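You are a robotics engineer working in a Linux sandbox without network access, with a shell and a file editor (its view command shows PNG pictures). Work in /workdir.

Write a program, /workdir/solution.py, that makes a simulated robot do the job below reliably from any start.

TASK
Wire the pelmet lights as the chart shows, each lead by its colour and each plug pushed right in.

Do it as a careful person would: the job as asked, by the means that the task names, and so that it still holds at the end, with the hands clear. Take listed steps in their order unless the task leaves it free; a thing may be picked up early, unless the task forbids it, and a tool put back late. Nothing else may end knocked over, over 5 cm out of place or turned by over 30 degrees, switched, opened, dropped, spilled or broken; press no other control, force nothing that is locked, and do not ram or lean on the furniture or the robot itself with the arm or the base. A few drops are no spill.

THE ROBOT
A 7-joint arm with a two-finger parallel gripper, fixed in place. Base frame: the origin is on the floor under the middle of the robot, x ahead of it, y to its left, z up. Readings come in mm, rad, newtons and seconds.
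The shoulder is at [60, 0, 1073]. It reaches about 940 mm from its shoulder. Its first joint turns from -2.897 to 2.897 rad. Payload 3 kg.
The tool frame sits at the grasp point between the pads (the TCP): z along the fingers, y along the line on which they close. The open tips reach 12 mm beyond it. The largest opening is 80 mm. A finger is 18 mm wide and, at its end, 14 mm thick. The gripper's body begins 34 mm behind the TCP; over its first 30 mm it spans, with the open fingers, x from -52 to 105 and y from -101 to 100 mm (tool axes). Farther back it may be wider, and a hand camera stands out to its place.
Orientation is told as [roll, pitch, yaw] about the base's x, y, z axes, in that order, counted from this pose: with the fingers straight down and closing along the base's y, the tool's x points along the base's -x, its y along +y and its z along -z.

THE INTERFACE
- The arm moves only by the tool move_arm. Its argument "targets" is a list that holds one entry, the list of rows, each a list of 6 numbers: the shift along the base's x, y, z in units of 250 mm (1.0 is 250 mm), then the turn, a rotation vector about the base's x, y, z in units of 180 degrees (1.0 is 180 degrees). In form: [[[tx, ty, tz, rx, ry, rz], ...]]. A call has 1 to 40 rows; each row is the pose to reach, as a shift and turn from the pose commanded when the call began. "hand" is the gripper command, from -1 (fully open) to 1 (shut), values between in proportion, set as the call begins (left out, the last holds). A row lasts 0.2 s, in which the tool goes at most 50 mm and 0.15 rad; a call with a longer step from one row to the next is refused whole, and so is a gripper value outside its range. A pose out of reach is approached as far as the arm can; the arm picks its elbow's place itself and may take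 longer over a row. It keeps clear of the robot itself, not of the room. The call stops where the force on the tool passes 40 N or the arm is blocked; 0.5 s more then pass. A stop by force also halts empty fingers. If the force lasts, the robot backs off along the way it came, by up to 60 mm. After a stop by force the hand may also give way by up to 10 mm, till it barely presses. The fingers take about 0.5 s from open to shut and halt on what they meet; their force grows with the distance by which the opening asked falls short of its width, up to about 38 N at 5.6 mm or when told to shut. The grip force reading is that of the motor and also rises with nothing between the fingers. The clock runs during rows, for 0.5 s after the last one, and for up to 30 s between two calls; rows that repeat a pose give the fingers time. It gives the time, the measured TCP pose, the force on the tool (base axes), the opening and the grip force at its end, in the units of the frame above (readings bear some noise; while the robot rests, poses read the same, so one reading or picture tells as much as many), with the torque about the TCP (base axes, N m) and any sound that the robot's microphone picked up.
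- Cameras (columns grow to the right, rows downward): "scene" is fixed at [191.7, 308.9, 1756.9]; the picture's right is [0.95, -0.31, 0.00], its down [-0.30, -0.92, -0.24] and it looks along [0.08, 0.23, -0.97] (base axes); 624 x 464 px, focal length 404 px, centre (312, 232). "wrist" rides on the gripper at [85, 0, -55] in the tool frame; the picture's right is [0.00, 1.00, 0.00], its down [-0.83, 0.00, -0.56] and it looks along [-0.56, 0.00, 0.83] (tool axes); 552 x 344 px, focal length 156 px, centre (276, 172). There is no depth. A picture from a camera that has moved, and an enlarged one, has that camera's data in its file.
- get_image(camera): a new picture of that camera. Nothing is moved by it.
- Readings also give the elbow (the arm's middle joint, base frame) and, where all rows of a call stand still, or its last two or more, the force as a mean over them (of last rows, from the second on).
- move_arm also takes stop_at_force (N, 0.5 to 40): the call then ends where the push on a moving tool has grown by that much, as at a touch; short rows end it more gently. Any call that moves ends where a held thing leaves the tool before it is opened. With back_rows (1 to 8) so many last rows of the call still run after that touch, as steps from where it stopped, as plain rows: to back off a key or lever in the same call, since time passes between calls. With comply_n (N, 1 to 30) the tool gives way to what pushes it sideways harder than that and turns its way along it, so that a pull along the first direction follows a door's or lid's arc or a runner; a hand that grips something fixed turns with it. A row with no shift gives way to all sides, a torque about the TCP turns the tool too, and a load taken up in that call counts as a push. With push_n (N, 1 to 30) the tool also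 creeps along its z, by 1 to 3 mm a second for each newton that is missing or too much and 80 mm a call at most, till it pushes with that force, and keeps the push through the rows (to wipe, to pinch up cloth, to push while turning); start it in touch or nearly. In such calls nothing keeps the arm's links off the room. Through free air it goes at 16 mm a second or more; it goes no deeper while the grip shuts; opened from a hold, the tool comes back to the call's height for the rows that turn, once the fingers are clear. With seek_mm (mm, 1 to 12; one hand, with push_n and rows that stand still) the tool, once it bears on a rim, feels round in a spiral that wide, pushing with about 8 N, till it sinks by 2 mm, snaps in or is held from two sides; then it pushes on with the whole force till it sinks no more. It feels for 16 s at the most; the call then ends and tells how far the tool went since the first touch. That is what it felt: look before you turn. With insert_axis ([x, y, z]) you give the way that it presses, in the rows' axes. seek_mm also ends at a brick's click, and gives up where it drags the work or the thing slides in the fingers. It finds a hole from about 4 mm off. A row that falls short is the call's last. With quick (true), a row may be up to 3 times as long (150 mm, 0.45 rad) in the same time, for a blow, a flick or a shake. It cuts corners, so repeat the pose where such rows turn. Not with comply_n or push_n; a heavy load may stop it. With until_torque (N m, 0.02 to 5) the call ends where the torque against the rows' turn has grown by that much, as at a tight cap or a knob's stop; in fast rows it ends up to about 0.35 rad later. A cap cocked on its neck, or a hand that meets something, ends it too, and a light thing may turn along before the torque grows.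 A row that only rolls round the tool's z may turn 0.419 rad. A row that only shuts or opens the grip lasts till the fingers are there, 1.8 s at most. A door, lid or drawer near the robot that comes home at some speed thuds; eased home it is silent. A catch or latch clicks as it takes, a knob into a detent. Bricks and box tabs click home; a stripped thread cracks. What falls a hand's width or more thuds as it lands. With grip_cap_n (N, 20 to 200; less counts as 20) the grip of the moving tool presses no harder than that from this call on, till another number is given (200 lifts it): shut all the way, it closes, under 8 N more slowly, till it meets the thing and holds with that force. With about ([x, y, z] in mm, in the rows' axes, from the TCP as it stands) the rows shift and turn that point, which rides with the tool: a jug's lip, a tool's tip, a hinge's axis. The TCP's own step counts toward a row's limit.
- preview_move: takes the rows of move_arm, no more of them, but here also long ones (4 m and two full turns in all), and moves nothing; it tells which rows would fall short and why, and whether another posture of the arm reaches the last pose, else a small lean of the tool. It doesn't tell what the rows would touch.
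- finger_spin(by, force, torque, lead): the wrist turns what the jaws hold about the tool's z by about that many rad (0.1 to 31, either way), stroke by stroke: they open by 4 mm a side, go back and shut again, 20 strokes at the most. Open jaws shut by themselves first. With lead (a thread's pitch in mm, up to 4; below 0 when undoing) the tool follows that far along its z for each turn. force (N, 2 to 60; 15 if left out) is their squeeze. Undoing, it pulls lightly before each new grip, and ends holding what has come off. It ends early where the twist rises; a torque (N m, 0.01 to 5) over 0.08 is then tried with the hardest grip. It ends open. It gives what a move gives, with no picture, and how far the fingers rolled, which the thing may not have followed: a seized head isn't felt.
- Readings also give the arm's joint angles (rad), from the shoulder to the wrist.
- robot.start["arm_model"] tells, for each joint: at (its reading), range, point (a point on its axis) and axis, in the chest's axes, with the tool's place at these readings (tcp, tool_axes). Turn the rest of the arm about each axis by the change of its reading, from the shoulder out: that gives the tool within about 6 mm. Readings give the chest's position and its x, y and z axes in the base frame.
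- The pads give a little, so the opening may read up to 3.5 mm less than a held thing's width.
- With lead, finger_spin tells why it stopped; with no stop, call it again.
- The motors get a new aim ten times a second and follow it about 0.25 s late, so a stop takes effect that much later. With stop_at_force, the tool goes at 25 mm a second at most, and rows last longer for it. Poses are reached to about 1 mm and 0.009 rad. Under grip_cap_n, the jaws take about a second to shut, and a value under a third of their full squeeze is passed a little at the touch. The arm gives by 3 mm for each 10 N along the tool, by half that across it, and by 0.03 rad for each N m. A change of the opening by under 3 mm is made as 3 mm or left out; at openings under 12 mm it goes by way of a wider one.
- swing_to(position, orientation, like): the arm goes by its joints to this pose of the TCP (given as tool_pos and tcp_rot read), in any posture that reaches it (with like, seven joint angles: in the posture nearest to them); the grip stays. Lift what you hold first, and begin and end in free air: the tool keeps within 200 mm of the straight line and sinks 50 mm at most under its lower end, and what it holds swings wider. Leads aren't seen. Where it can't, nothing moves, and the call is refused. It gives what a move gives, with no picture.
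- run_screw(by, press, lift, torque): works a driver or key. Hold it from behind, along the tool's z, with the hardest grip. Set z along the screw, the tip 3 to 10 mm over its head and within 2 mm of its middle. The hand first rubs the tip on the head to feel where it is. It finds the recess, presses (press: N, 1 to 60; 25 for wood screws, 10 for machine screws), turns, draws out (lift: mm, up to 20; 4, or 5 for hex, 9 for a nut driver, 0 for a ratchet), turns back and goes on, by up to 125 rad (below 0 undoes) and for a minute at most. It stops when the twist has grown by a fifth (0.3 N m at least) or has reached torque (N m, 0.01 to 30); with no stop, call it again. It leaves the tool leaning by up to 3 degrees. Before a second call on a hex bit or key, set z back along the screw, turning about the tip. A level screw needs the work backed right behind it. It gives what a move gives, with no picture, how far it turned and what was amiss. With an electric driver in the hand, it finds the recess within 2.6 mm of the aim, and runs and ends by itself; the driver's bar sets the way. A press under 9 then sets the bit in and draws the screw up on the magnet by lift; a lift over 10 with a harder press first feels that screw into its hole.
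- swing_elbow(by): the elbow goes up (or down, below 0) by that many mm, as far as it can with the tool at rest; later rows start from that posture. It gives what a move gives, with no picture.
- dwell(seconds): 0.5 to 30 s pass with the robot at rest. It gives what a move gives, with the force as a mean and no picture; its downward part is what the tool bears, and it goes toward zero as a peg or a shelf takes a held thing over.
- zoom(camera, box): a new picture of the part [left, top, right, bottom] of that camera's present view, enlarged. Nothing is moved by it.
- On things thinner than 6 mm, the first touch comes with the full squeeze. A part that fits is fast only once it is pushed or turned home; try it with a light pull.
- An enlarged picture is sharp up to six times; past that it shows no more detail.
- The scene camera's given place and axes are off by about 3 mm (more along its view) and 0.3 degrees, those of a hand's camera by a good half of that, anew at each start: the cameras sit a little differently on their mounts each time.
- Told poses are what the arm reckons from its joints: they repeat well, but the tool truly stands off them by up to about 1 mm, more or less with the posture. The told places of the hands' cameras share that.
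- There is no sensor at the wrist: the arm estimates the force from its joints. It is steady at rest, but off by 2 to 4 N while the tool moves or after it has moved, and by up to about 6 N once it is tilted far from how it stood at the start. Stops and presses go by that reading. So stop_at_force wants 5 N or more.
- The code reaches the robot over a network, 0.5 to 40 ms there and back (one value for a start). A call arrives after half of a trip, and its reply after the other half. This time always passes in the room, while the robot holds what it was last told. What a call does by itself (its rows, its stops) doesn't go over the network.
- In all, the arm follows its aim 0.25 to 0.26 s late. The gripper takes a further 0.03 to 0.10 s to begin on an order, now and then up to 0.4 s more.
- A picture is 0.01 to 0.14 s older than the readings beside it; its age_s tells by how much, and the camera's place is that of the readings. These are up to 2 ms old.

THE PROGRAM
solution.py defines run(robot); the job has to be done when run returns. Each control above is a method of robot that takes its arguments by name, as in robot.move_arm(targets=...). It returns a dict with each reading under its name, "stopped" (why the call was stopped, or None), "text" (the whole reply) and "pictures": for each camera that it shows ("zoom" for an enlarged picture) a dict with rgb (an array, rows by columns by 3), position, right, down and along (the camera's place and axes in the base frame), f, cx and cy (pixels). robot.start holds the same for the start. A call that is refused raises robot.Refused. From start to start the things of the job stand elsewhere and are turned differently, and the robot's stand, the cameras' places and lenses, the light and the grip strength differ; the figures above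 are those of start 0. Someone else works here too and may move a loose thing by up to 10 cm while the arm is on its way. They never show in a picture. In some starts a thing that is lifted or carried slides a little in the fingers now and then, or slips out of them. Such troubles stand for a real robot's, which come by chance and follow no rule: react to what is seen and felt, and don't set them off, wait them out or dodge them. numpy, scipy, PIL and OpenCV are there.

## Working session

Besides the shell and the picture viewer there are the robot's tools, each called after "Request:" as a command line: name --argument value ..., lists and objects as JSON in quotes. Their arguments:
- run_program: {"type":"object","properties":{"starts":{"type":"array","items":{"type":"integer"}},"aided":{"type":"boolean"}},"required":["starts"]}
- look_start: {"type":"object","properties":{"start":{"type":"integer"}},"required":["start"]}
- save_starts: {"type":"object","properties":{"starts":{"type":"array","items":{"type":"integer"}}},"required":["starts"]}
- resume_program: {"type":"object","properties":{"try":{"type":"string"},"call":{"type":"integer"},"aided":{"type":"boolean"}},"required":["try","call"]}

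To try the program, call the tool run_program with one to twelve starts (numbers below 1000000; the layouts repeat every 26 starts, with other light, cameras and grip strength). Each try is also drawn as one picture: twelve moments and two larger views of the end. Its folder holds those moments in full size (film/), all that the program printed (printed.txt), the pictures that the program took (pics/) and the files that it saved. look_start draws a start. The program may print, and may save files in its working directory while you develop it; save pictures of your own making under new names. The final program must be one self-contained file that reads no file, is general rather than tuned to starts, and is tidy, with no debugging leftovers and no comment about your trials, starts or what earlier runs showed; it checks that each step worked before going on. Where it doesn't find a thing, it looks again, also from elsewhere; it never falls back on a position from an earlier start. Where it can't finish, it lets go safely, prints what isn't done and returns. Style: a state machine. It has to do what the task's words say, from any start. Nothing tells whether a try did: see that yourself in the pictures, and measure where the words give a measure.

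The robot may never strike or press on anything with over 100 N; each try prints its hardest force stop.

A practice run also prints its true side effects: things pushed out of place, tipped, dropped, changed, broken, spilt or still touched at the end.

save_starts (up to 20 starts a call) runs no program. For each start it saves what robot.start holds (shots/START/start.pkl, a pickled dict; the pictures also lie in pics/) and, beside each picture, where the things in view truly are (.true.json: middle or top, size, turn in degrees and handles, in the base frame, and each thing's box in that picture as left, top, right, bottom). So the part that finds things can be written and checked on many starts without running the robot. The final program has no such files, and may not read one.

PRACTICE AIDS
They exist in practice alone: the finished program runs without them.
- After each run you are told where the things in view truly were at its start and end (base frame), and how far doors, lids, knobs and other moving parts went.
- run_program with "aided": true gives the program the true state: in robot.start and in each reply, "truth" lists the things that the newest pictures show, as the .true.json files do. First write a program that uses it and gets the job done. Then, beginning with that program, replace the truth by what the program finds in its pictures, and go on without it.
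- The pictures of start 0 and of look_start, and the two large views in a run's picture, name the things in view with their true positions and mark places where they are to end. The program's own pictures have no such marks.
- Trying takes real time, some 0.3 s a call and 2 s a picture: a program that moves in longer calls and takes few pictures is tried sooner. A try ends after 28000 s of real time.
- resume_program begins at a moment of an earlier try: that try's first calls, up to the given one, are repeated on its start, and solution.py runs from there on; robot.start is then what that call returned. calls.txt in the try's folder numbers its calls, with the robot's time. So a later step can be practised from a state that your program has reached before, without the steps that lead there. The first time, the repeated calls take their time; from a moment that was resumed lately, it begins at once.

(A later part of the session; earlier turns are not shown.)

View /workdir/runs/039_start1040/film.png

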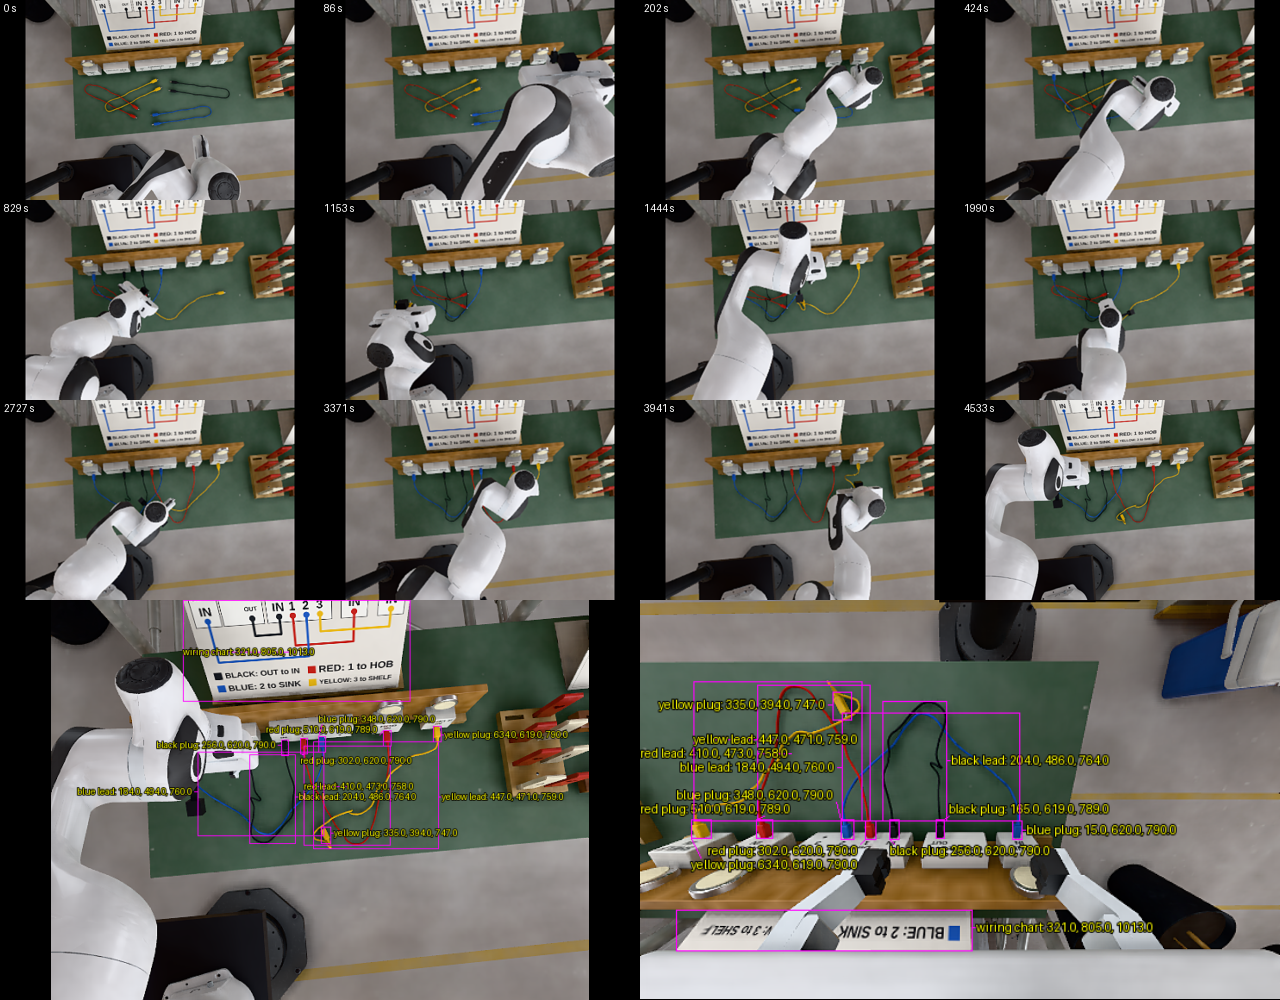

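```bash
cd /workdir; ls runs/039_start1040/pics | wc -l; ls runs/039_start1040/pics | tail -30; ls runs/039_start1040/film; tail -60 runs/039_start1040/calls.txt | cut -c1-200; wc -l src/*
```

```text
620
938_zoom.json
938_zoom.png
940_zoom.json
940_zoom.png
942_zoom.json
942_zoom.png
945_zoom.json
945_zoom.png
947_zoom.json
947_zoom.png
960_zoom.json
960_zoom.png
962_zoom.json
962_zoom.png
964_zoom.json
964_zoom.png
968_zoom.json
968_zoom.png
970_zoom.json
970_zoom.png
987_zoom.json
987_zoom.png
989_zoom.json
989_zoom.png
991_zoom.json
991_zoom.png
995_zoom.json
995_zoom.png
997_zoom.json
997_zoom.png
00_0s.png
01_86s.png
02_202s.png
03_424s.png
04_829s.png
05_1153s.png
06_1444s.png
07_1990s.png
08_2727s.png
09_3371s.png
10_3941s.png
11_4533s.png
1288 4336.9 s move_arm
1289 4340.1 s move_arm
1290 4341.0 s move_arm
1291 4341.0 s zoom
1292 4342.9 s move_arm
1293 4342.9 s zoom
1294 4344.0 s move_arm
1295 4346.6 s move_arm
1296 4347.9 s move_arm
1297 4352.8 s move_arm
1298 4368.5 s move_arm
1299 4370.8 s move_arm
1300 4372.3 s move_arm
1301 4374.4 s move_arm
1302 4383.2 s move_arm
1303 4389.4 s move_arm
1304 4389.4 s zoom
1305 4398.2 s move_arm
1306 4398.2 s zoom
1307 4406.9 s move_arm
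1308 4406.9 s zoom
1309 4413.0 s move_arm
1310 4416.7 s move_arm
1311 4416.7 s zoom
1312 4417.9 s move_arm
1313 4417.9 s zoom
1314 4419.1 s move_arm
1315 4422.4 s move_arm
1316 4423.7 s move_arm
1317 4425.1 s move_arm
1318 4427.2 s move_arm
1319 4433.0 s move_arm
1320 4438.6 s move_arm
1321 4446.3 s move_arm
1322 4448.1 s swing_to
1323 4456.0 s move_arm
1324 4456.0 s zoom
1325 4464.8 s move_arm
1326 4464.8 s zoom
1327 4473.5 s move_arm
1328 4473.5 s zoom
1329 4477.8 s move_arm
1330 4479.7 s move_arm
1331 4479.7 s zoom
1332 4481.0 s move_arm
1333 4481.0 s zoom
1334 4482.2 s move_arm
1335 4485.4 s move_arm
1336 4486.7 s move_arm
1337 4488.8 s move_arm
1338 4492.1 s move_arm
1339 4497.9 s move_arm
1340 4505.6 s move_arm
1341 4507.3 s swing_to
1342 4515.6 s move_arm
1343 4515.6 s zoom
1344 4524.3 s move_arm
1345 4524.4 s zoom
1346 4533.1 s move_arm
1347 4533.1 s zoom
  123 src/p0_head.py
  117 src/p1_room.py
  189 src/p2_arm.py
   63 src/p3_view.py
  131 src/p4_board.py
  334 src/p5_table.py
  291 src/p6_plan.py
  241 src/p7_hands.py
  218 src/p8_job.py
 1707 total
```

```bash
cd /workdir; sed -n 1,420p solution.py
```

```text
"""Wire the pelmet lights as the chart shows.

A state machine finds the board, measures its sockets and reads the chart. It then surveys the table
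again and again, and each time either plugs in one plug or lays a lead where its plug can be taken.

Lengths are in mm, angles in rad. Once the board is found, everything is in the board's frame: the
origin lies on the table under the middle of the sockets' faces, x runs along the board (to the right
as one faces it), y into it, z up.
"""
from contextlib import suppress
from copy import copy
from dataclasses import dataclass, replace
from functools import cached_property, partial
from itertools import islice, product, takewhile

import cv2
import numpy as np
from scipy.optimize import least_squares, minimize
from scipy.spatial.transform import Rotation

rad = np.radians
X, Y, Z = np.eye(3)
COLOURS = ("black", "red", "blue", "yellow")

# The board as it is built. Its place and each socket are measured before use.
BENCH_HEIGHT = 740.0
MODULES = ((-343, -277), (-250, -130), (-99, 99), (152, 218), (277, 343))
SOCKET_NAMES = ("SINK", "OUT", "IN", "1", "2", "3", "HOB", "SHELF")
SOCKETS = np.array([[x, 0.0, 50.0] for x in (-310, -160, -69, -23, 23, 69, 185, 310)])
LAMPS = (-310, 185, 310)
CHART_FOOT, CHART_TOP = np.array([0.0, 72, 140]), np.array([0.0, 228, 405])

# A plug, along its axis from the middle of its body: shoulder, pin tip, end of the strain relief.
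SHOULDER, PIN_TIP, RELIEF_END = 14.0, 24.0, -24.0
PLUG_HALF_WIDTH = 7.0
CABLE_LENGTH, CABLE_WIDTH = 555.0, 3.0
LEAD_LENGTH = CABLE_LENGTH - 2 * RELIEF_END

# The grip for plugging in: the hand leans back from the pin, so that it passes over the modules' top
# edge while its camera, which trails behind, still clears the table.
LEAN = rad(25)
GRIP_BEHIND_MIDDLE, GRIP_ABOVE_AXIS = 5.0, 6.6
FACING = np.pi / 2


class Trouble(Exception):
    """A step did not work; the state machine recovers and goes on."""


class OutOfReach(Trouble):
    """The arm met nothing, but its joints did not get it there."""


# ---------------------------------------------------------------------------------------- geometry

def wrap(angle):
    return (angle + np.pi) % (2 * np.pi) - np.pi


def unit(v):
    return v / np.linalg.norm(v, axis=-1, keepdims=True)


def towards(angle):
    """Level unit vector(s) of a heading."""
    return np.stack([np.cos(angle), np.sin(angle), np.zeros_like(angle)], -1)


def grid(*axes):
    """All combinations of the given values, one to a row."""
    return np.stack(np.meshgrid(*axes, indexing="ij"), -1).reshape(-1, len(axes)).astype(float)


class Frame:
    """An upright frame, told in the robot's base frame."""

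    def __init__(self, origin=(0, 0, 0), yaw=0.0):
        self.origin, self.yaw = np.array(origin, float), float(yaw)
        self.axes = Rotation.from_euler("z", yaw).as_matrix()

    def to_base(self, points):
        return self.origin + points @ self.axes.T

    def from_base(self, points):
        return (np.asarray(points, float) - self.origin) @ self.axes

    def moved(self, shift, turn):
        return Frame(self.to_base(np.asarray(shift, float)), self.yaw + turn)


FINGERS_DOWN = np.diag([-1.0, 1.0, -1.0])


@dataclass(frozen=True, eq=False)
class Pose:
    """The hand's pose. It faces along `heading` with the camera behind it, leans back by `lean`
    and is rolled about the heading by `roll`."""
    at: np.ndarray
    heading: float
    lean: float = 0.0
    roll: float = 0.0

    @cached_property
    def axes(self):
        return Rotation.from_euler("ZXY", [self.heading, self.roll, -self.lean]).as_matrix() @ FINGERS_DOWN

    @staticmethod
    def from_axes(at, axes):
        heading, roll, pitch = Rotation.from_matrix(axes @ FINGERS_DOWN).as_euler("ZXY")
        return Pose(at, heading, -pitch, roll)

    def shifted(self, by):
        return replace(self, at=self.at + by)

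    def at_height(self, z):
        return replace(self, at=np.r_[self.at[:2], z])

    def line_to(self, other, step, turn):
        """Poses from here (left out) to `other`, at most `step` and `turn` apart."""
        a, b = (np.r_[p.at, p.heading, p.lean, p.roll] for p in (self, other))
        n = int(np.ceil(max(np.linalg.norm((b - a)[:3]) / step, np.linalg.norm((b - a)[3:]) / turn) - 1e-6))
        return [Pose(v[:3], *v[3:]) for v in np.linspace(a, b, n + 1)[1:]]


# ------------------------------------------------------------------------- what the arm could hit

def block_edges(bottom, top, spacing=6.0):
    """Points along the edges of a block, given by four corners of each of two opposite faces."""
    bottom, top = np.array(bottom, float), np.array(top, float)
    pairs = [*zip(bottom, top), *zip(bottom, np.roll(bottom, 1, 0)), *zip(top, np.roll(top, 1, 0))]
    return np.vstack([np.linspace(a, b, 2 + int(np.linalg.norm(b - a) / spacing)) for a, b in pairs])


def slab(x0, x1, y0, y1, z):
    return [(x0, y0, z), (x1, y0, z), (x1, y1, z), (x0, y1, z)]


def hand_body():
    """The gripper's body, the box on its front and the camera behind it (tool frame)."""
    camera = [(96, -48), (111, -69), (89, -84), (74, -62)]
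    return np.vstack([
        block_edges(slab(-14, 14, -101, 100, -35), slab(-21, 21, -103, 102, -45)),
        block_edges(slab(-21, 21, -103, 102, -45), slab(-26, 26, -103, 102, -95), 10),
        block_edges(slab(-21, 21, 30, 102, -95), slab(-21, 21, 30, 102, -126), 12),
        block_edges(slab(-52, -28, -17, 17, -44), slab(-52, -28, -17, 17, -86)),
        block_edges([(x, -14, z) for x, z in camera], [(x, 14, z) for x, z in camera])])


HAND_BODY = hand_body()
FINGER = np.vstack([block_edges(slab(-9.5, 9.5, 0, 14, 12.5), slab(-9.5, 9.5, 0, 15, -8)),
                    block_edges(slab(-9.5, 9.5, 0, 15, -8), slab(-11, 11, 5, 27, -35))])


def fingertip_height(lean):
    """The TCP's height when the fingertips touch the table."""
    return 12 * np.cos(lean) + 9 * abs(np.sin(lean))


class Room:
    """The board, the chart, the neighbouring workplace and the plugs that are in, as boxes."""

    def __init__(self):
        self.boxes = [(x0, 0, 30, x1, 40, 104) for x0, x1 in MODULES]
        self.boxes += [(x - 32, 21, 104, x + 32, 40, 167) for x in LAMPS]
        self.boxes += [(-397, 36, 0, 397, 300, 167), (-390, 15, 0, -345, 40, 28), (345, 15, 0, 390, 40, 28)]
        steps = np.linspace(CHART_FOOT, CHART_TOP, 7)
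        self.boxes += [(-220, a[1] - 12, 0, 220, 300, b[2] + 10) for a, b in zip(steps, steps[1:])]
        self.boxes += [(455, -330, 0, 1000, 300, 200)]
        self.plugs_in = {}

    def distance(self, points):
        """How far each point is from the nearest box (below 0 inside one), up to 120."""
        plugs = [(x - 8, -42, z - 9, x + 8, 0, z + 9) for x, _, z in SOCKETS[list(self.plugs_in)]]
        boxes = np.array(self.boxes + plugs)
        boxes = boxes[np.all((boxes[:, :3] < points.max(0) + 120) & (boxes[:, 3:] > points.min(0) - 120), 1)]
        x, y, z = (np.maximum(boxes[:, i, None] - points[:, i], points[:, i] - boxes[:, i + 3, None]) for i in range(3))
        outside = np.sqrt(np.maximum(x, 0) ** 2 + np.maximum(y, 0) ** 2 + np.maximum(z, 0) ** 2)
        return (outside + np.minimum(np.maximum(np.maximum(x, y), z), 0)).min(0, initial=120)

    def hand_clearance(self, pose, opening):
        finger = FINGER + opening / 2 * Y
        points = pose.at + np.vstack([HAND_BODY, finger, finger * [1, -1, 1]]) @ pose.axes.T
        return min(self.distance(points).min(), points[:len(HAND_BODY), 2].min())


class Kinematics:
    """The arm's joints, from the model that the robot gives (base frame)."""

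    def __init__(self, start):
        model, chest = start["arm_model"], np.array(start["chest position"])
        self.rest, self.limits = np.array(model["at"]), np.array(model["range"])
        self.points, self.joint_axes = chest + model["point"], unit(np.array(model["axis"]))
        self.tcp, self.tool_axes = chest + model["tcp"], np.array(model["tool_axes"]).T
        self.shoulder = self.points[0]

    def forward(self, joints):
        """The TCP, the tool's axes, and a point and the axis of each joint."""
        turns = Rotation.from_rotvec(self.joint_axes * (joints - self.rest)[:, None]).as_matrix()
        turn, shift, points, axes = np.eye(3), np.zeros(3), [], []
        for point, axis, step in zip(self.points, self.joint_axes, turns):
            points.append(turn @ point + shift)
            axes.append(turn @ axis)
            shift, turn = shift + turn @ (point - step @ point), turn @ step
        return turn @ self.tcp + shift, turn @ self.tool_axes, np.array(points), np.array(axes)

    def bearing(self, at):
        return np.arctan2(*(at - self.shoulder)[1::-1])

    def wrist_turn(self, at, heading):
        """The heading as seen from the shoulder, counted within the range of the last joint."""
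        middle = -self.limits[6].mean()
        return middle + wrap(heading - self.bearing(at) - middle)

    def solve(self, at, axes):
        """Joint angles for a pose, elbow up and clear of the joints' ends; None if there are none."""
        heading = Pose.from_axes(at, axes).heading
        joints = np.array([self.bearing(at), 0.4, 0, 2.0, 0, 0.8, -self.wrist_turn(at, heading)])
        low, high = self.limits[:, 0] + 0.08, self.limits[:, 1] - 0.08
        low[3] = 0.75
        for n in range(22):
            tcp, tool, points, joint_axes = self.forward(joints)
            error = np.r_[(at - tcp) / 300, Rotation.from_matrix(axes @ tool.T).as_rotvec()]
            if n > 7 and np.linalg.norm(error) < 0.003:
                return joints
            jacobian = np.vstack([np.cross(joint_axes, tcp - points).T / 300, joint_axes.T])
            inverse = jacobian.T @ np.linalg.inv(jacobian @ jacobian.T + 1e-3 * np.eye(6))
            elbow_up = -joints * [0, 0, 0.6, 0, 0.05, 0, 0] * (n < 7)
            step = inverse @ error + elbow_up - inverse @ (jacobian @ elbow_up)
            joints = np.clip(joints + step / max(1, np.abs(step).max() / 0.5), low, high)
        return None

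    def link_balls(self, joints):
        """Middles and radii of balls that cover the wrist and the forearm."""
        tcp, tool, points, axes = self.forward(joints)
        wrist, elbow = points[5], points[3]
        middles = [tcp - d * tool[:, 2] for d in (135, 190, 250)]
        middles += [wrist + d * axes[5] for d in (-70, 0, 70)]
        middles += [wrist + t * (elbow - wrist) for t in (0.25, 0.5, 0.75)]
        return np.array(middles), np.array([50, 52, 55, 62, 62, 62, 95, 80, 70])


# ------------------------------------------------------------------------------------------ the arm

FREE_AIR = 195.0
SNAG_FORCE = 15.0
FELL_SHORT = "the arm fell short"


def tool_in_base(reading):
    axes = Rotation.from_euler("xyz", reading["tcp_rot"]).as_matrix() @ FINGERS_DOWN
    return np.array(reading["tool_pos"]), axes


class Arm:
    """Moves the hand to poses in the working frame, by ways that keep clear of the room."""

    def __init__(self, robot):
        self.robot, self.kinematics, self.room = robot, Kinematics(robot.start), Room()
        self.frame = Frame()
        self.camera_errors = {"wrist": np.zeros(6), "scene": np.zeros(6)}
        self.reading = robot.start
        self.opening = robot.start["opening"]
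        self.aim = tool_in_base(self.reading)
        self.wary = False  # a lead is, or may be, on the hand: a light pull stops it
        self.jolted = False  # a hard pull may have loosened the plugs that are in

    def _to_pose(self, at, axes):
        return self.unwound(Pose.from_axes(self.frame.from_base(at), self.frame.axes.T @ axes))

    def _to_base(self, pose):
        return self.frame.to_base(pose.at), self.frame.axes @ pose.axes

    @property
    def pose(self):
        """The pose last commanded."""
        return self._to_pose(*self.aim)

    @property
    def measured(self):
        return self._to_pose(*tool_in_base(self.reading))

    def unwound(self, pose):
        """The same pose, its heading counted so that a straight way to it stays in the wrist's range."""
        at = self.frame.to_base(pose.at)
        turn = self.kinematics.wrist_turn(at, pose.heading + self.frame.yaw)
        return replace(pose, heading=self.kinematics.bearing(at) + turn - self.frame.yaw)

    def posture(self, pose):
        """Joint angles that reach the pose with the links clear of the room, or None."""
        joints = self.kinematics.solve(*self._to_base(pose))
        if joints is None:
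            return None
        middles, radii = self.kinematics.link_balls(joints)
        return joints if (self.room.distance(self.frame.from_base(middles)) - radii).min() > 8 else None

    def fits(self, pose, opening, margin=4.0):
        return self.room.hand_clearance(pose, opening) > margin and self.posture(pose) is not None

    def way_is_clear(self, poses, opening, margin=3.0):
        poses = [self.unwound(p) for p in poses]
        legs = list(zip(poses, poses[1:]))
        margin = min(margin, self.room.hand_clearance(poses[0], opening) - 1)
        return (all(self.room.hand_clearance(p, opening) > margin for a, b in legs for p in a.line_to(b, 12, 0.1))
                and all(self.posture(p) is not None for a, b in legs for p in a.line_to(b, 70, 0.45)))

    def way_to(self, goal, opening, start=None, height=110.0):
        """Waypoints to the goal: up, away from the board as far as the turn needs, across, and down."""
        start = start or self.pose
        over = [p.at_height(max(p.at[2], min(height, 85))) for p in (start, goal)]
        if not (self.fits(goal, opening, 3) and self.way_is_clear([start, over[0]], opening)
                and self.way_is_clear([goal, over[1]], opening)):
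            return None
        for back, up in ((0, 0), (60, 0), (120, 0), (150, 70), (190, 0), (190, 150)):
            for lean in (1, 0.5, 0):
                ends = [Pose(np.r_[p.at[0], np.clip(p.at[1], -200 if lean == 0 else -999, -back),
                                   max(p.at[2], height + up)], p.heading, lean * p.lean, lean * p.roll) for p in over]
                if self.way_is_clear([over[0], *ends, over[1]], opening):
                    return [over[0], *ends, over[1], goal]
        return None

    def _call(self, rows, opening=None, **options):
        if opening is not None:
            self.opening, options["hand"] = opening, 1 - opening / 40
        self.reading = self.robot.move_arm(targets=[[[float(v) for v in row] for row in rows]], **options)
        return self.reading["stopped"]

    def _path(self, poses, step, turn):
        """The poses on straight lines from here through the given ones, both ends included."""
        corners = [self.pose] + [self.unwound(p) for p in poses]
        return corners[:1] + [p for a, b in zip(corners, corners[1:]) for p in a.line_to(b, step, turn)]

    def move(self, *poses, step=40.0, turn=0.13, **options):
        """Go through the poses in straight lines. Gives the reason if the robot stopped early."""
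        path = [self._to_base(p) for p in self._path(poses, step, turn)]
        path = path[1:] + path[-1:]
        for first in range(0, len(path), 40):
            part, (at, axes) = path[first:first + 40], self.aim
            rows = [np.r_[(p - at) / 250, Rotation.from_matrix(a @ axes.T).as_rotvec() / np.pi] for p, a in part]
            stopped = self._call(rows, **options)
            options.pop("opening", None)
            self.aim = part[-1]
            short = np.linalg.norm(self.aim[0] - self.reading["tool_pos"]) > 12
            if stopped or short:
                self.settle()
                return stopped or FELL_SHORT
        return None

    def go(self, *poses, **options):
        """As `move`, but a stop is a trouble. After one by force the hand goes back a little, to ease the strain."""
        trail = self._path(poses, 20, 0.15)
        stopped = self.move(*poses, **options, **({"stop_at_force": SNAG_FORCE} if self.wary else {}))
        if stopped == FELL_SHORT:
            raise OutOfReach(stopped)
        if stopped:
            self.jolted |= "limit" in stopped
            here = self.pose
            n = np.argmin([np.linalg.norm(p.at - here.at) + 100 * np.linalg.norm(p.axes - here.axes) for p in trail])
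            self.move(*trail[max(n - 3, 0):n][::-1], step=20)
            raise Trouble(stopped)

    def glide(self, *poses, **options):
        """As `go`. Passing a stretched pose, the shoulder or the wrist can flip over, which leaves the
        joints little room; so in free air the hand goes in short legs, and the posture is set right."""
        leg = []
        for pose in self._path(poses, 210, 1.0)[1:]:
            leg.append(pose)
            if pose.at[2] > FREE_AIR:
                self.go(*leg, **options)
                leg = []
                usual = self.posture(pose)
                if usual is not None and np.abs(usual - self.reading["joint angles"]).max() > 1.1:
                    self.swing(pose)
        if leg or "opening" in options:
            self.go(*leg, **options)

    def visit(self, goal, height=110.0, **options):
        """Go to the goal by a clear way. False if there is none."""
        way = self.way_to(goal, max(self.reading["opening"], options.get("opening", 0)), height=height)
        if way:
            self.glide(*way, **options)
        return bool(way)

    def travel(self, goal, **options):
        if not self.visit(goal, **options):
            raise Trouble("there is no clear way for the hand")

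    def feel(self, goal, force, step=2.0):
        """Go slowly towards the goal. True if something was touched on the way."""
        return self.move(goal, step=step, stop_at_force=force) is not None

    def swing(self, pose):
        """Go to the pose by the joints, into the usual posture. For free air only."""
        (at, axes), joints = self._to_base(pose), self.posture(pose)
        if joints is None:
            raise Trouble("the pose is out of reach")
        turn = Rotation.from_matrix(axes @ FINGERS_DOWN).as_euler("xyz")
        with suppress(self.robot.Refused):
            self.reading = self.robot.swing_to(position=at.tolist(), orientation=turn.tolist(), like=joints.tolist())
            self.jolted |= "limit" in (self.reading["stopped"] or "")
            self.settle()

    def settle(self):
        """Take the measured pose as the commanded one."""
        self.aim = tool_in_base(self.reading)

    def set_opening(self, opening):
        """Gives the opening that the fingers came to."""
        self._call(np.zeros((3, 6)), opening)
        return self.reading["opening"]

    def look(self, at=None, camera="wrist"):
        """A new picture, enlarged to the points `at` if they are given."""
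        if at is None:
            picture = self.robot.get_image(camera=camera)["pictures"][camera]
        else:
            picture = self.robot.zoom(camera=camera, box=self.camera(camera).box_around(at))["pictures"]["zoom"]
        return View(picture, self.frame).corrected(self.camera_errors[camera])

    def camera(self, name="wrist"):
        """The camera's first picture, with the camera placed where it is now."""
```

```bash
cd /workdir; sed -n 610,1010p solution.py
```

```text
    hue, saturation, value = hue_saturation_value(view.sample(view.rgb, CHART_SHEET))
    paper = cv2.dilate(value, np.ones((21, 21)))
    tinted = (saturation > 0.35) & (value > 0.3 * paper)
    inks = {"black": (value < 0.55 * paper) & ~tinted, "red": tinted & ((hue < 20) | (hue > 335)),
            "blue": tinted & (hue > 195) & (hue < 250), "yellow": tinted & (hue > 30) & (hue < 65)}
    ink = np.stack([inks[colour] for colour in COLOURS], -1).astype(np.float32)
    dots = cv2.GaussianBlur(ink, (0, 0), 3) - cv2.GaussianBlur(ink, (0, 0), 7)
    rows = grid(np.arange(225, 276), np.arange(60, 200), np.arange(0.5, 0.65, 0.004))
    columns = np.round(rows[:, :1] + rows[:, 2:] * SOCKETS[:, 0]).astype(int)
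    found = cv2.dilate(dots, np.ones((5, 3)))[rows[:, 1:2].astype(int), columns]
    best = found[np.log(np.maximum(found.max(2), 0.01)).sum(1).argmax()]
    colours = [COLOURS[n] for n in best.argmax(1)]
    return colours if best.max(1).min() > 0.15 and sorted(colours) == sorted(2 * COLOURS) else None

# ------------------------------------------------------------------------------ plugs in pictures

def blurred(image, sigma):
    return cv2.GaussianBlur(image.astype(np.float32), (0, 0), sigma)


def disc(radius):
    return cv2.getStructuringElement(cv2.MORPH_ELLIPSE, (2 * radius + 1, 2 * radius + 1))


def widened(mask, radius):
    return cv2.dilate(mask.astype(np.uint8), disc(radius)) > 0


def mean_around(image, where, sigma):
    """The image's local mean over the pixels `where`."""
    return ((blurred(image * where, sigma) + 1e-3 * (image * where).sum() / (where.sum() + 1))
            / (blurred(where, sigma) + 1e-3))


def lead_masks(rgb, reach=9):
    """Where each lead's colour shows, where the green table does, and where a pin may glint.

    The black lead is told from shadows by the light on the table within about `reach` pixels.
    """
    hue, saturation, value = hue_saturation_value(rgb)
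    chroma, glare = saturation * value, value > 1.4 * np.median(value)
    tinted = (saturation > 0.45 - 0.2 * glare) & (value > 28) & (chroma > 0.42 * cv2.dilate(chroma, disc(2)))
    masks = {"red": tinted & ((hue < 24) | (hue > 335)), "blue": tinted & (hue > 192) & (hue < 250),
             "yellow": tinted & (hue > 36) & (hue < 68)}
    coloured = masks["red"] | masks["blue"] | masks["yellow"]
    red, green, blue = cv2.split(blurred(rgb, 0.6))
    greenness = green - (red + blue) / 2
    masks["table"] = (hue > 85) & (hue < 185) & (greenness > 0.12 * green + 2)
    light, tint = (image / (mean_around(image, masks["table"], reach) + 1) for image in (green, greenness))
    masks["black"] = ~widened(coloured, 2) & (tint + 0.5 * light < 0.8) & (light < 1.3)
    masks["pin"] = ~coloured & (light > 1.3) & (greenness < 0.12 * green)
    return masks


@dataclass(frozen=True, eq=False)
class Plug:
    """A plug: the middle of its body, where its pin points, and how far the pin is raised."""
    colour: str
    at: np.ndarray
    heading: float
    pitch: float = 0.0

    def point(self, along):
        return self.at + along * (np.cos(self.pitch) * towards(self.heading) + np.sin(self.pitch) * Z)

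    def surroundings(self, reach):
        return self.at + grid([-reach, reach], [-reach, reach], [-reach / 2, reach / 2])


ROUNDING = 3.0


def body_edges():
    """Points on the edges of the plug's body, less its rounding; each edge's direction and its corner."""
    half = np.array([SHOULDER, PLUG_HALF_WIDTH, PLUG_HALF_WIDTH]) - ROUNDING
    rows = []
    for axis, count in ((0, 8), (1, 4), (2, 4)):
        direction = np.eye(3)[axis]
        for corner in np.insert(grid([-1, 1], [-1, 1]), axis, 0, axis=1):
            rows += [(half * (corner + t * direction), direction, corner) for t in np.linspace(-1, 1, count)]
    return np.array(rows).transpose(1, 0, 2)


BODY_EDGES = body_edges()


def outline_match(view, mask, poses, margin):
    """For each pose (x, y, z, heading, pitch), the share of the body's outline that bounds the mask."""
    points, directions, corners = BODY_EDGES
    axes = Rotation.from_euler("ZY", poses[:, 3:] * [1, -1]).as_matrix()
    rays = unit(points - (view.at - poses[:, None, :3]) @ axes)
    normals = np.cross(rays, directions)
    weights = np.linalg.norm(normals, axis=2)
    normals *= (np.sign((normals * corners).sum(2)) / (weights + 1e-6))[..., None]
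    weights *= (normals * corners).min(2) > -0.02
    inside, outside = (view.sample(image, poses[:, None, :3] + (points + r * normals) @ axes.transpose(0, 2, 1))
                       for image, r in ((mask, ROUNDING - margin), (1 - mask, ROUNDING + margin)))
    return (weights * inside * outside).sum(1) / weights.sum(1)


def fit_plug(sights, guess, spread):
    """The plug near the guess whose outline fits the (view, mask) pairs best, and how well (up to 1).

    `spread` holds the first steps of the search: along the plug, across it, up, turning and pitching.
    """
    pose = np.r_[guess.at, guess.heading, guess.pitch]
    steps = grid(*[[0, -s, s] if s else [0] for s in spread])
    steps[:, :3] = Frame(yaw=guess.heading).to_base(steps[:, :3])
    for scale, margin in ((1, 2.4), (0.5, 1.6), (0.25, 1.0), (0.1, 0.6)):
        soft = [(view, blurred(mask, 0.5 * margin * view.focal / np.linalg.norm(view.at - guess.at)))
                for view, mask in sights]
        for _ in range(6):
            poses = pose + scale * steps
            scores = np.mean([outline_match(view, mask, poses, margin) for view, mask in soft], 0)
            pose = poses[scores.argmax()]
            if scores.argmax() == 0:
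                break
    match = min(outline_match(view, mask.astype(np.float32), pose[None], 1.8)[0] for view, mask in sights)
    return Plug(guess.colour, pose[:3], *pose[3:]), match


def lying_plug(sights, guess):
    """The plug near the guess that fits the (view, mask) pairs best, and how well.

    One view can't tell height from pitch, and two tell the height only roughly. So the plug is taken to
    rest with its lower end on the table or on a cable, unless that fits plainly worse.
    """
    def resting(plug, pitch, spread):
        view, height = sights[-1][0], PLUG_HALF_WIDTH + 11.5 * abs(pitch)
        height += CABLE_WIDTH * (len(sights) > 1 and plug.at[2] > height + CABLE_WIDTH)
        return fit_plug(sights, replace(plug, at=view.on_plane(view.project(plug.at), 2, height), pitch=pitch), spread)

    if len(sights) == 1:
        fits = [resting(guess, -dip, (3, 3, 0, rad(6), 0)) for dip in rad([0, 10, 20, 30, 40])]
        return max(fits, key=lambda fit: fit[1] + 0.03 * fit[0].pitch)
    free, match = fit_plug(sights, guess, (2, 1, 2, rad(3), rad(4)))
    fit = resting(free, free.pitch * (abs(free.pitch) > rad(4.5)), (2, 1, 0, rad(3), 0))
    return fit if fit[1] > match - 0.15 else (free, match)


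def right_way_round(plug, view, masks):
    """The plug with its pin ahead and its cable behind, and how plainly these show (up to 3)."""
    def share(name, end, first, last, wide):
        cuts = np.array([end.point(along) + np.linspace(-wide, wide, 9)[:, None] * towards(end.heading + FACING)
                         for along in np.linspace(first, last, 8)])
        return view.sample(masks[name].astype(np.float32), cuts).max(1).mean()

    ends = [plug, replace(plug, heading=plug.heading + np.pi, pitch=-plug.pitch)]
    signs = [share("pin", end, 16, 24, 2) + share(end.colour, end, -19, -28, 5) + share(end.colour, end, -28, -38, 10)
             for end in ends]
    return ends[np.argmax(signs)], abs(signs[0] - signs[1])


# ------------------------------------------------------------------------------ the table from above

MAP_CORNER = np.array([-470.0, -350.0, 3.0])
MAP = plane(MAP_CORNER, X, Y, 920, 362, 1.0)
RIGHT_IN = 2.2  # the widest gap at which a plug counts as pushed right in


def distance_to(mask):
    return cv2.distanceTransform((~mask).astype(np.uint8), cv2.DIST_L2, 5)


def on_map(image, points):
    """The values of a map (1 mm to a pixel) at the points; 0 outside it."""
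    cells = np.round(points[..., :2] - MAP_CORNER[:2]).astype(int)
    within = np.all((cells >= 0) & (cells < image.shape[::-1]), -1)
    return image[cells[..., 1] * within, cells[..., 0] * within] * within


def patches(at, heading, along, across):
    """For each place and heading, a patch of points (places by points by 3)."""
    offsets = grid(along, across)
    return (at[:, None] + offsets[:, :1] * towards(heading)[:, None]
            + offsets[:, 1:] * towards(heading + FACING)[:, None])


def body_templates():
    """For each heading: a filter that answers to a plug's body, but less to a wider heap."""
    offsets = plane(-18 * (X + Y), X, Y, 37, 37, 1.0)
    for heading in rad(np.arange(0, 180, 15)):
        along, across = np.abs(offsets @ towards(heading)), np.abs(offsets @ towards(heading + FACING))
        body, beside = (along < 12) & (across < 6), (along < 12) & (across > 11) & (across < 14)
        yield heading, (body / body.sum() - 0.3 * beside / beside.sum()).astype(np.float32)


def seated_plug(k, colour):
    return Plug(colour, SOCKETS[k] - (SHOULDER + 1) * Y, FACING)


class Survey:
    """The table as the views from above show it: the plugs in the sockets, a map of each lead, and its
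    loose plugs."""

    def __init__(self, views, chart, plugs_in):
        self.views, self.masks = views, [lead_masks(view.rgb) for view in views]
        self.gaps = {k: self._gap(k, colour, k in plugs_in) for k, colour in enumerate(chart)}
        self.plugs_in = {k: seated_plug(k, chart[k]) for k, gap in self.gaps.items() if gap is not None}
        layers = self.layers = [self._layers(view, masks) for view, masks in zip(views, self.masks)]
        nearest = np.argmin([np.abs(MAP[..., 0] - view.at[0]) for view in views], 0)
        self.maps = {name: np.choose(nearest, [layer[name] for layer in layers]) for name in layers[0]}
        self.table = self._table_top()
        self.maps = {name: layer & self.table for name, layer in self.maps.items()}
        self.edge_distance = cv2.distanceTransform(np.pad(self.table, ((1, 0), (1, 1))).astype(np.uint8),
                                                   cv2.DIST_L2, 5)[1:, 1:-1]
        self.traces = {}
        self.plugs = {colour: self._find_plugs(colour) for colour in COLOURS}

    def _gap(self, k, colour, was_in):
        """How far a plug of that colour stands out from the socket's face; None if there is none in it."""
        n = self.nearest_view(SOCKETS[k])
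        view, top = self.views[n], plane(SOCKETS[k] + [-6, -2, PLUG_HALF_WIDTH], X, -Y, 12.1, 26, 0.25)
        white = view.rgb.min(2).astype(np.float32)
        face = np.percentile(view.sample(white, plane(SOCKETS[k] - [16, 0, 12], X, Z, 32, 30, 1)), 80)
        gap = 0.25 * ((view.sample(white, top) < 0.6 * face).mean(1) > 0.75).argmax()
        body = view.sample(self.masks[n][colour].astype(np.float32), top[56:, 8:-8]).mean()
        return gap if (was_in and gap < RIGHT_IN) or (body > 0.8 and gap < 10) else None

    def lead_on_hand(self):
        """Whether a lead went along with the hand: it then shows in one view far from where it does in the next."""
        strays = [a[colour] & self.table & b["seen"] & (distance_to(b[colour]) > 60) for colour in COLOURS
                  for pair in zip(self.layers, self.layers[1:]) for a, b in (pair, pair[::-1])]
        return max(stray.sum() for stray in strays) > 300

    @staticmethod
    def _layers(view, masks):
        layers = {name: view.sample(mask.astype(np.float32), MAP) > 0.5 for name, mask in masks.items()}
        layers["seen"] = ~widened(view.sample(np.ones(view.rgb.shape[:2], np.float32), MAP) < 0.5, 25)
        others = widened(layers["red"] | layers["blue"] | layers["yellow"] | layers["pin"], 3)
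        green = view.sample(blurred(view.rgb[..., 1], 0.5), MAP)
        light = np.minimum(green / (mean_around(green, layers["table"] & ~others, 12) + 1), 1)
        light[others] = 0
        thin = light < 0.76 * cv2.morphologyEx(light, cv2.MORPH_CLOSE, disc(5))
        layers["black"] |= thin & ~others
        chroma = np.ptp(view.sample(view.rgb.astype(np.float32), MAP), axis=2)
        layers["vivid"] = np.any([layers[colour] & (chroma > 0.72 * cv2.dilate(chroma * layers[colour], disc(7)))
                                  for colour in COLOURS[1:]], 0)
        return layers

    def _table_top(self):
        green = cv2.morphologyEx(self.maps["table"].astype(np.uint8), cv2.MORPH_OPEN, disc(6))
        if not green.any():
            raise Trouble("the table does not show")
        top = cv2.fillConvexPoly(np.zeros_like(green), cv2.convexHull(cv2.findNonZero(green)), 1)
        return cv2.erode(top, disc(2)) > 0

    def nearest_view(self, point):
        return int(np.argmin([abs(view.at[0] - point[0]) for view in self.views]))

    def outline(self, plug, margin):
        """The part of the map that the plug covers, as the nearest view sees it."""
        body = Frame(plug.at, plug.heading).to_base(grid(*[[-h, h] for h in (SHOULDER, 7, 7)]))
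        view = self.views[self.nearest_view(plug.at)]
        corners = view.on_plane(view.project(np.vstack([body, plug.point(PIN_TIP), plug.point(RELIEF_END)])), 2, 3)
        hull = cv2.convexHull(np.round(corners - MAP_CORNER)[:, :2].astype(np.int32))
        return widened(cv2.fillConvexPoly(np.zeros(MAP.shape[:2], np.uint8), hull, 1), margin)

    def _find_plugs(self, colour):
        seated = self.seated(colour)
        mask = self.maps[colour].copy()
        for plug in seated:
            mask &= ~self.outline(plug, 5)
        headings, filters = zip(*body_templates())
        answers = np.array([cv2.filter2D(mask.astype(np.float32), -1, f) for f in filters])
        best, found = answers.max(0), []
        for _ in range(5):
            cell = np.unravel_index(best.argmax(), best.shape)
            if best[cell] < 0.6:
                break
            guess = Plug(colour, MAP[cell] + 4 * Z, headings[answers[:, cell[0], cell[1]].argmax()])
            n = self.nearest_view(guess.at)
            plug, match = fit_plug([(self.views[n], self.masks[n][colour])], guess, (2, 2, 0, rad(8), 0))
            best[self.outline(guess, 4)] = 0
            if match > 0.45 and all(np.linalg.norm(plug.at - other.at) > 12 for _, other in found):
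                plug, sure = right_way_round(plug, self.views[n], self.masks[n])
                found.append((match + 0.1 * sure, plug))
        return [plug for _, plug in sorted(found, key=lambda f: -f[0])][:2 - len(seated)]

    def others(self, colour):
        return np.any([self.maps[c] for c in COLOURS if c != colour], 0)

    def trace(self, plug, step=6.0, beams=150):
        """The cable's course from the plug on: places and headings, `step` apart, as far as it shows."""
        if plug in self.traces:
            return self.traces[plug]
        own = np.clip(1.5 * blurred(self.maps[plug.colour], 1.2), 0, 1)
        worth = np.maximum(2 * own - 1, np.where(widened(self.others(plug.colour), 4) | ~self.table, -0.15, -1))
        worth = np.pad(worth[:-1], ((0, 1), (0, 0))) + 0.15
        view = self.views[self.nearest_view(plug.at)]
        start = view.on_plane(view.project(plug.point(RELIEF_END)), 2, 3)
        turns = rad(np.array([0, -6, 6, -13, 13, -22, 22, -33, 33]))
        paths, scores, best = np.array([[[*start, plug.heading + np.pi]]]), np.zeros(1), (0.0, None)
        for _ in range(int(CABLE_LENGTH / step)):
            headings = paths[:, -1, 3:] + turns
            ahead = paths[:, -1, None, :3] + step * towards(headings)
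            gain = sum(on_map(worth, ahead - back * towards(headings)) - 0.15 for back in (0, step / 2)) / 2
            totals = (scores[:, None] + gain - 2.5 * turns ** 2).ravel()
            ends = np.c_[ahead.reshape(-1, 3), headings.ravel()]
            order = np.argsort(-totals)
            _, distinct = np.unique(np.round(ends[order] / [2, 2, 1, 0.2]), axis=0, return_index=True)
            keep = order[np.sort(distinct)[:beams]]
            paths, scores = np.concatenate([paths[keep // len(turns)], ends[keep, None]], 1), totals[keep]
            if scores[0] > best[0] or best[1] is None:
                best = scores[0], paths[0]
        return self.traces.setdefault(plug, best[1])

    def seated(self, colour):
        return [plug for plug in self.plugs_in.values() if plug.colour == colour]

    def courses(self, colour):
        """The lead's course from each loose end on, as far as it lies on the table.

        Gives the end's plug (None if it is hidden) and rows of a place, the heading away from that
        plug, and the distance from it along the lead.
        """
        def measured(path, unseen=0.0):
            course = np.c_[path, unseen - RELIEF_END + 6.0 * np.arange(len(path))]
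            return course[course[:, 4] < LEAD_LENGTH - 170]

        plugs, seated = self.plugs[colour], self.seated(colour)
        courses = [(plug, measured(self.trace(plug))) for plug in plugs]
        if len(plugs) + len(seated) < 2 and self.maps[colour].any():
            middle = MAP[np.unravel_index((self.maps[colour] * self.edge_distance).argmax(), MAP.shape[:2])]
            starts = plugs + seated or [Plug(colour, middle - RELIEF_END * towards(a), a) for a in np.arange(0, 6, 0.5)]
            path = max((self.trace(start) for start in starts), key=len)[::-1] + [0, 0, 0, np.pi]
            course = measured(path, np.clip(CABLE_LENGTH - 6.0 * len(path), 0, 150))
            courses.append((None, course[:max(len(path) - 25, 0)] if seated else course))
        return [(plug, course) for plug, course in courses if len(course) > 1]

    def length_under(self, plug, others):
        """How much of the lead has to slide out from under the other leads if this plug is lifted.

        A coloured cable pales where another crosses over it; the black one lies under where the other doesn't.
        """
        path = self.trace(plug)
        cuts = patches(path[:, :3], path[:, 3], np.arange(-5, 1), np.arange(-4, 5)).reshape(-1, 9, 3)
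        hidden = ~on_map(self.maps[plug.colour] & (self.maps["vivid"] | (plug.colour == "black")), cuts).any(1)
        lengths = [0.0]
        for other in others:
            if plug.colour == "black":
                covered = on_map(self.maps[other] & self.maps["vivid"], cuts[:, 3:6]).all(1)
            else:
                covered = on_map(widened(self.maps[other], 8 if other == "black" else 1), cuts[:, 4])
            lengths += list(LEAD_LENGTH - np.flatnonzero(hidden & covered))
        return max(lengths)

# ----------------------------------------------------------------------------------------- planning

HOVER = 70.0
STIFF_LENGTH = 66.0  # held this near its plug, a cable carries the plug without sagging much
TIP = np.array([GRIP_BEHIND_MIDDLE + PIN_TIP, 0, -GRIP_ABOVE_AXIS]) @ Pose(0, 0.0, LEAN).axes


@dataclass(frozen=True, eq=False)
class Grip:
    """A place to take hold of a lead: on the plug itself, or on the cable `slack` behind its middle.

    The hand faces the way the plug points, or with `reverse` the other way, and is turned from that
    by `twist`. The fingers turn the lead by that much as they shut. With `raised` they stay that much
    higher, and so shut over the cables that lie beside the plug.
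    """
    colour: str
    pose: Pose
    opening: float
    twist: float
    reverse: bool
    plug: Plug = None
    slack: float = 0.0
    raised: float = 0.0

    @property
    def to_plug(self):
        return self.pose.heading + np.pi * self.reverse

    @property
    def way_out(self):
        """The first shift after the fingers have shut, which brings the plug out from under the modules."""
        reach = self.pose.at[1] + (min(self.slack, STIFF_LENGTH) + PIN_TIP) * max(np.sin(self.to_plug), 0)
        return np.array([0, -np.clip(reach + 30, 0, 90), 8])


@dataclass(frozen=True, eq=False)
class Plan:
    """A grip, the waypoints that lift and then carry the lead, and the socket, if it goes into one."""
    grip: Grip
    lift: list
    carry: list
    socket: int = None


def plug_grip(plug, twist=0.0, lean=LEAN, reverse=False, raised=0.0):
    """`lean` is counted against the plug: where its pin dips, the hand stands more upright."""
    heading, pitch = plug.heading + twist + np.pi * reverse, -plug.pitch if reverse else plug.pitch
    offset = np.array([-GRIP_BEHIND_MIDDLE * lean / LEAN, 0, GRIP_ABOVE_AXIS if lean else 4.5])
    at = plug.at + Rotation.from_euler("ZY", [heading, -pitch]).apply(offset)
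    pose = Pose(at, heading, min(lean + pitch, rad(29)))
    pose = pose.at_height(max(pose.at[2], fingertip_height(pose.lean) - 1.1 + raised))
    return Grip(plug.colour, pose, 24 + 28 * abs(np.sin(twist)), twist, reverse, plug, raised=raised)
```

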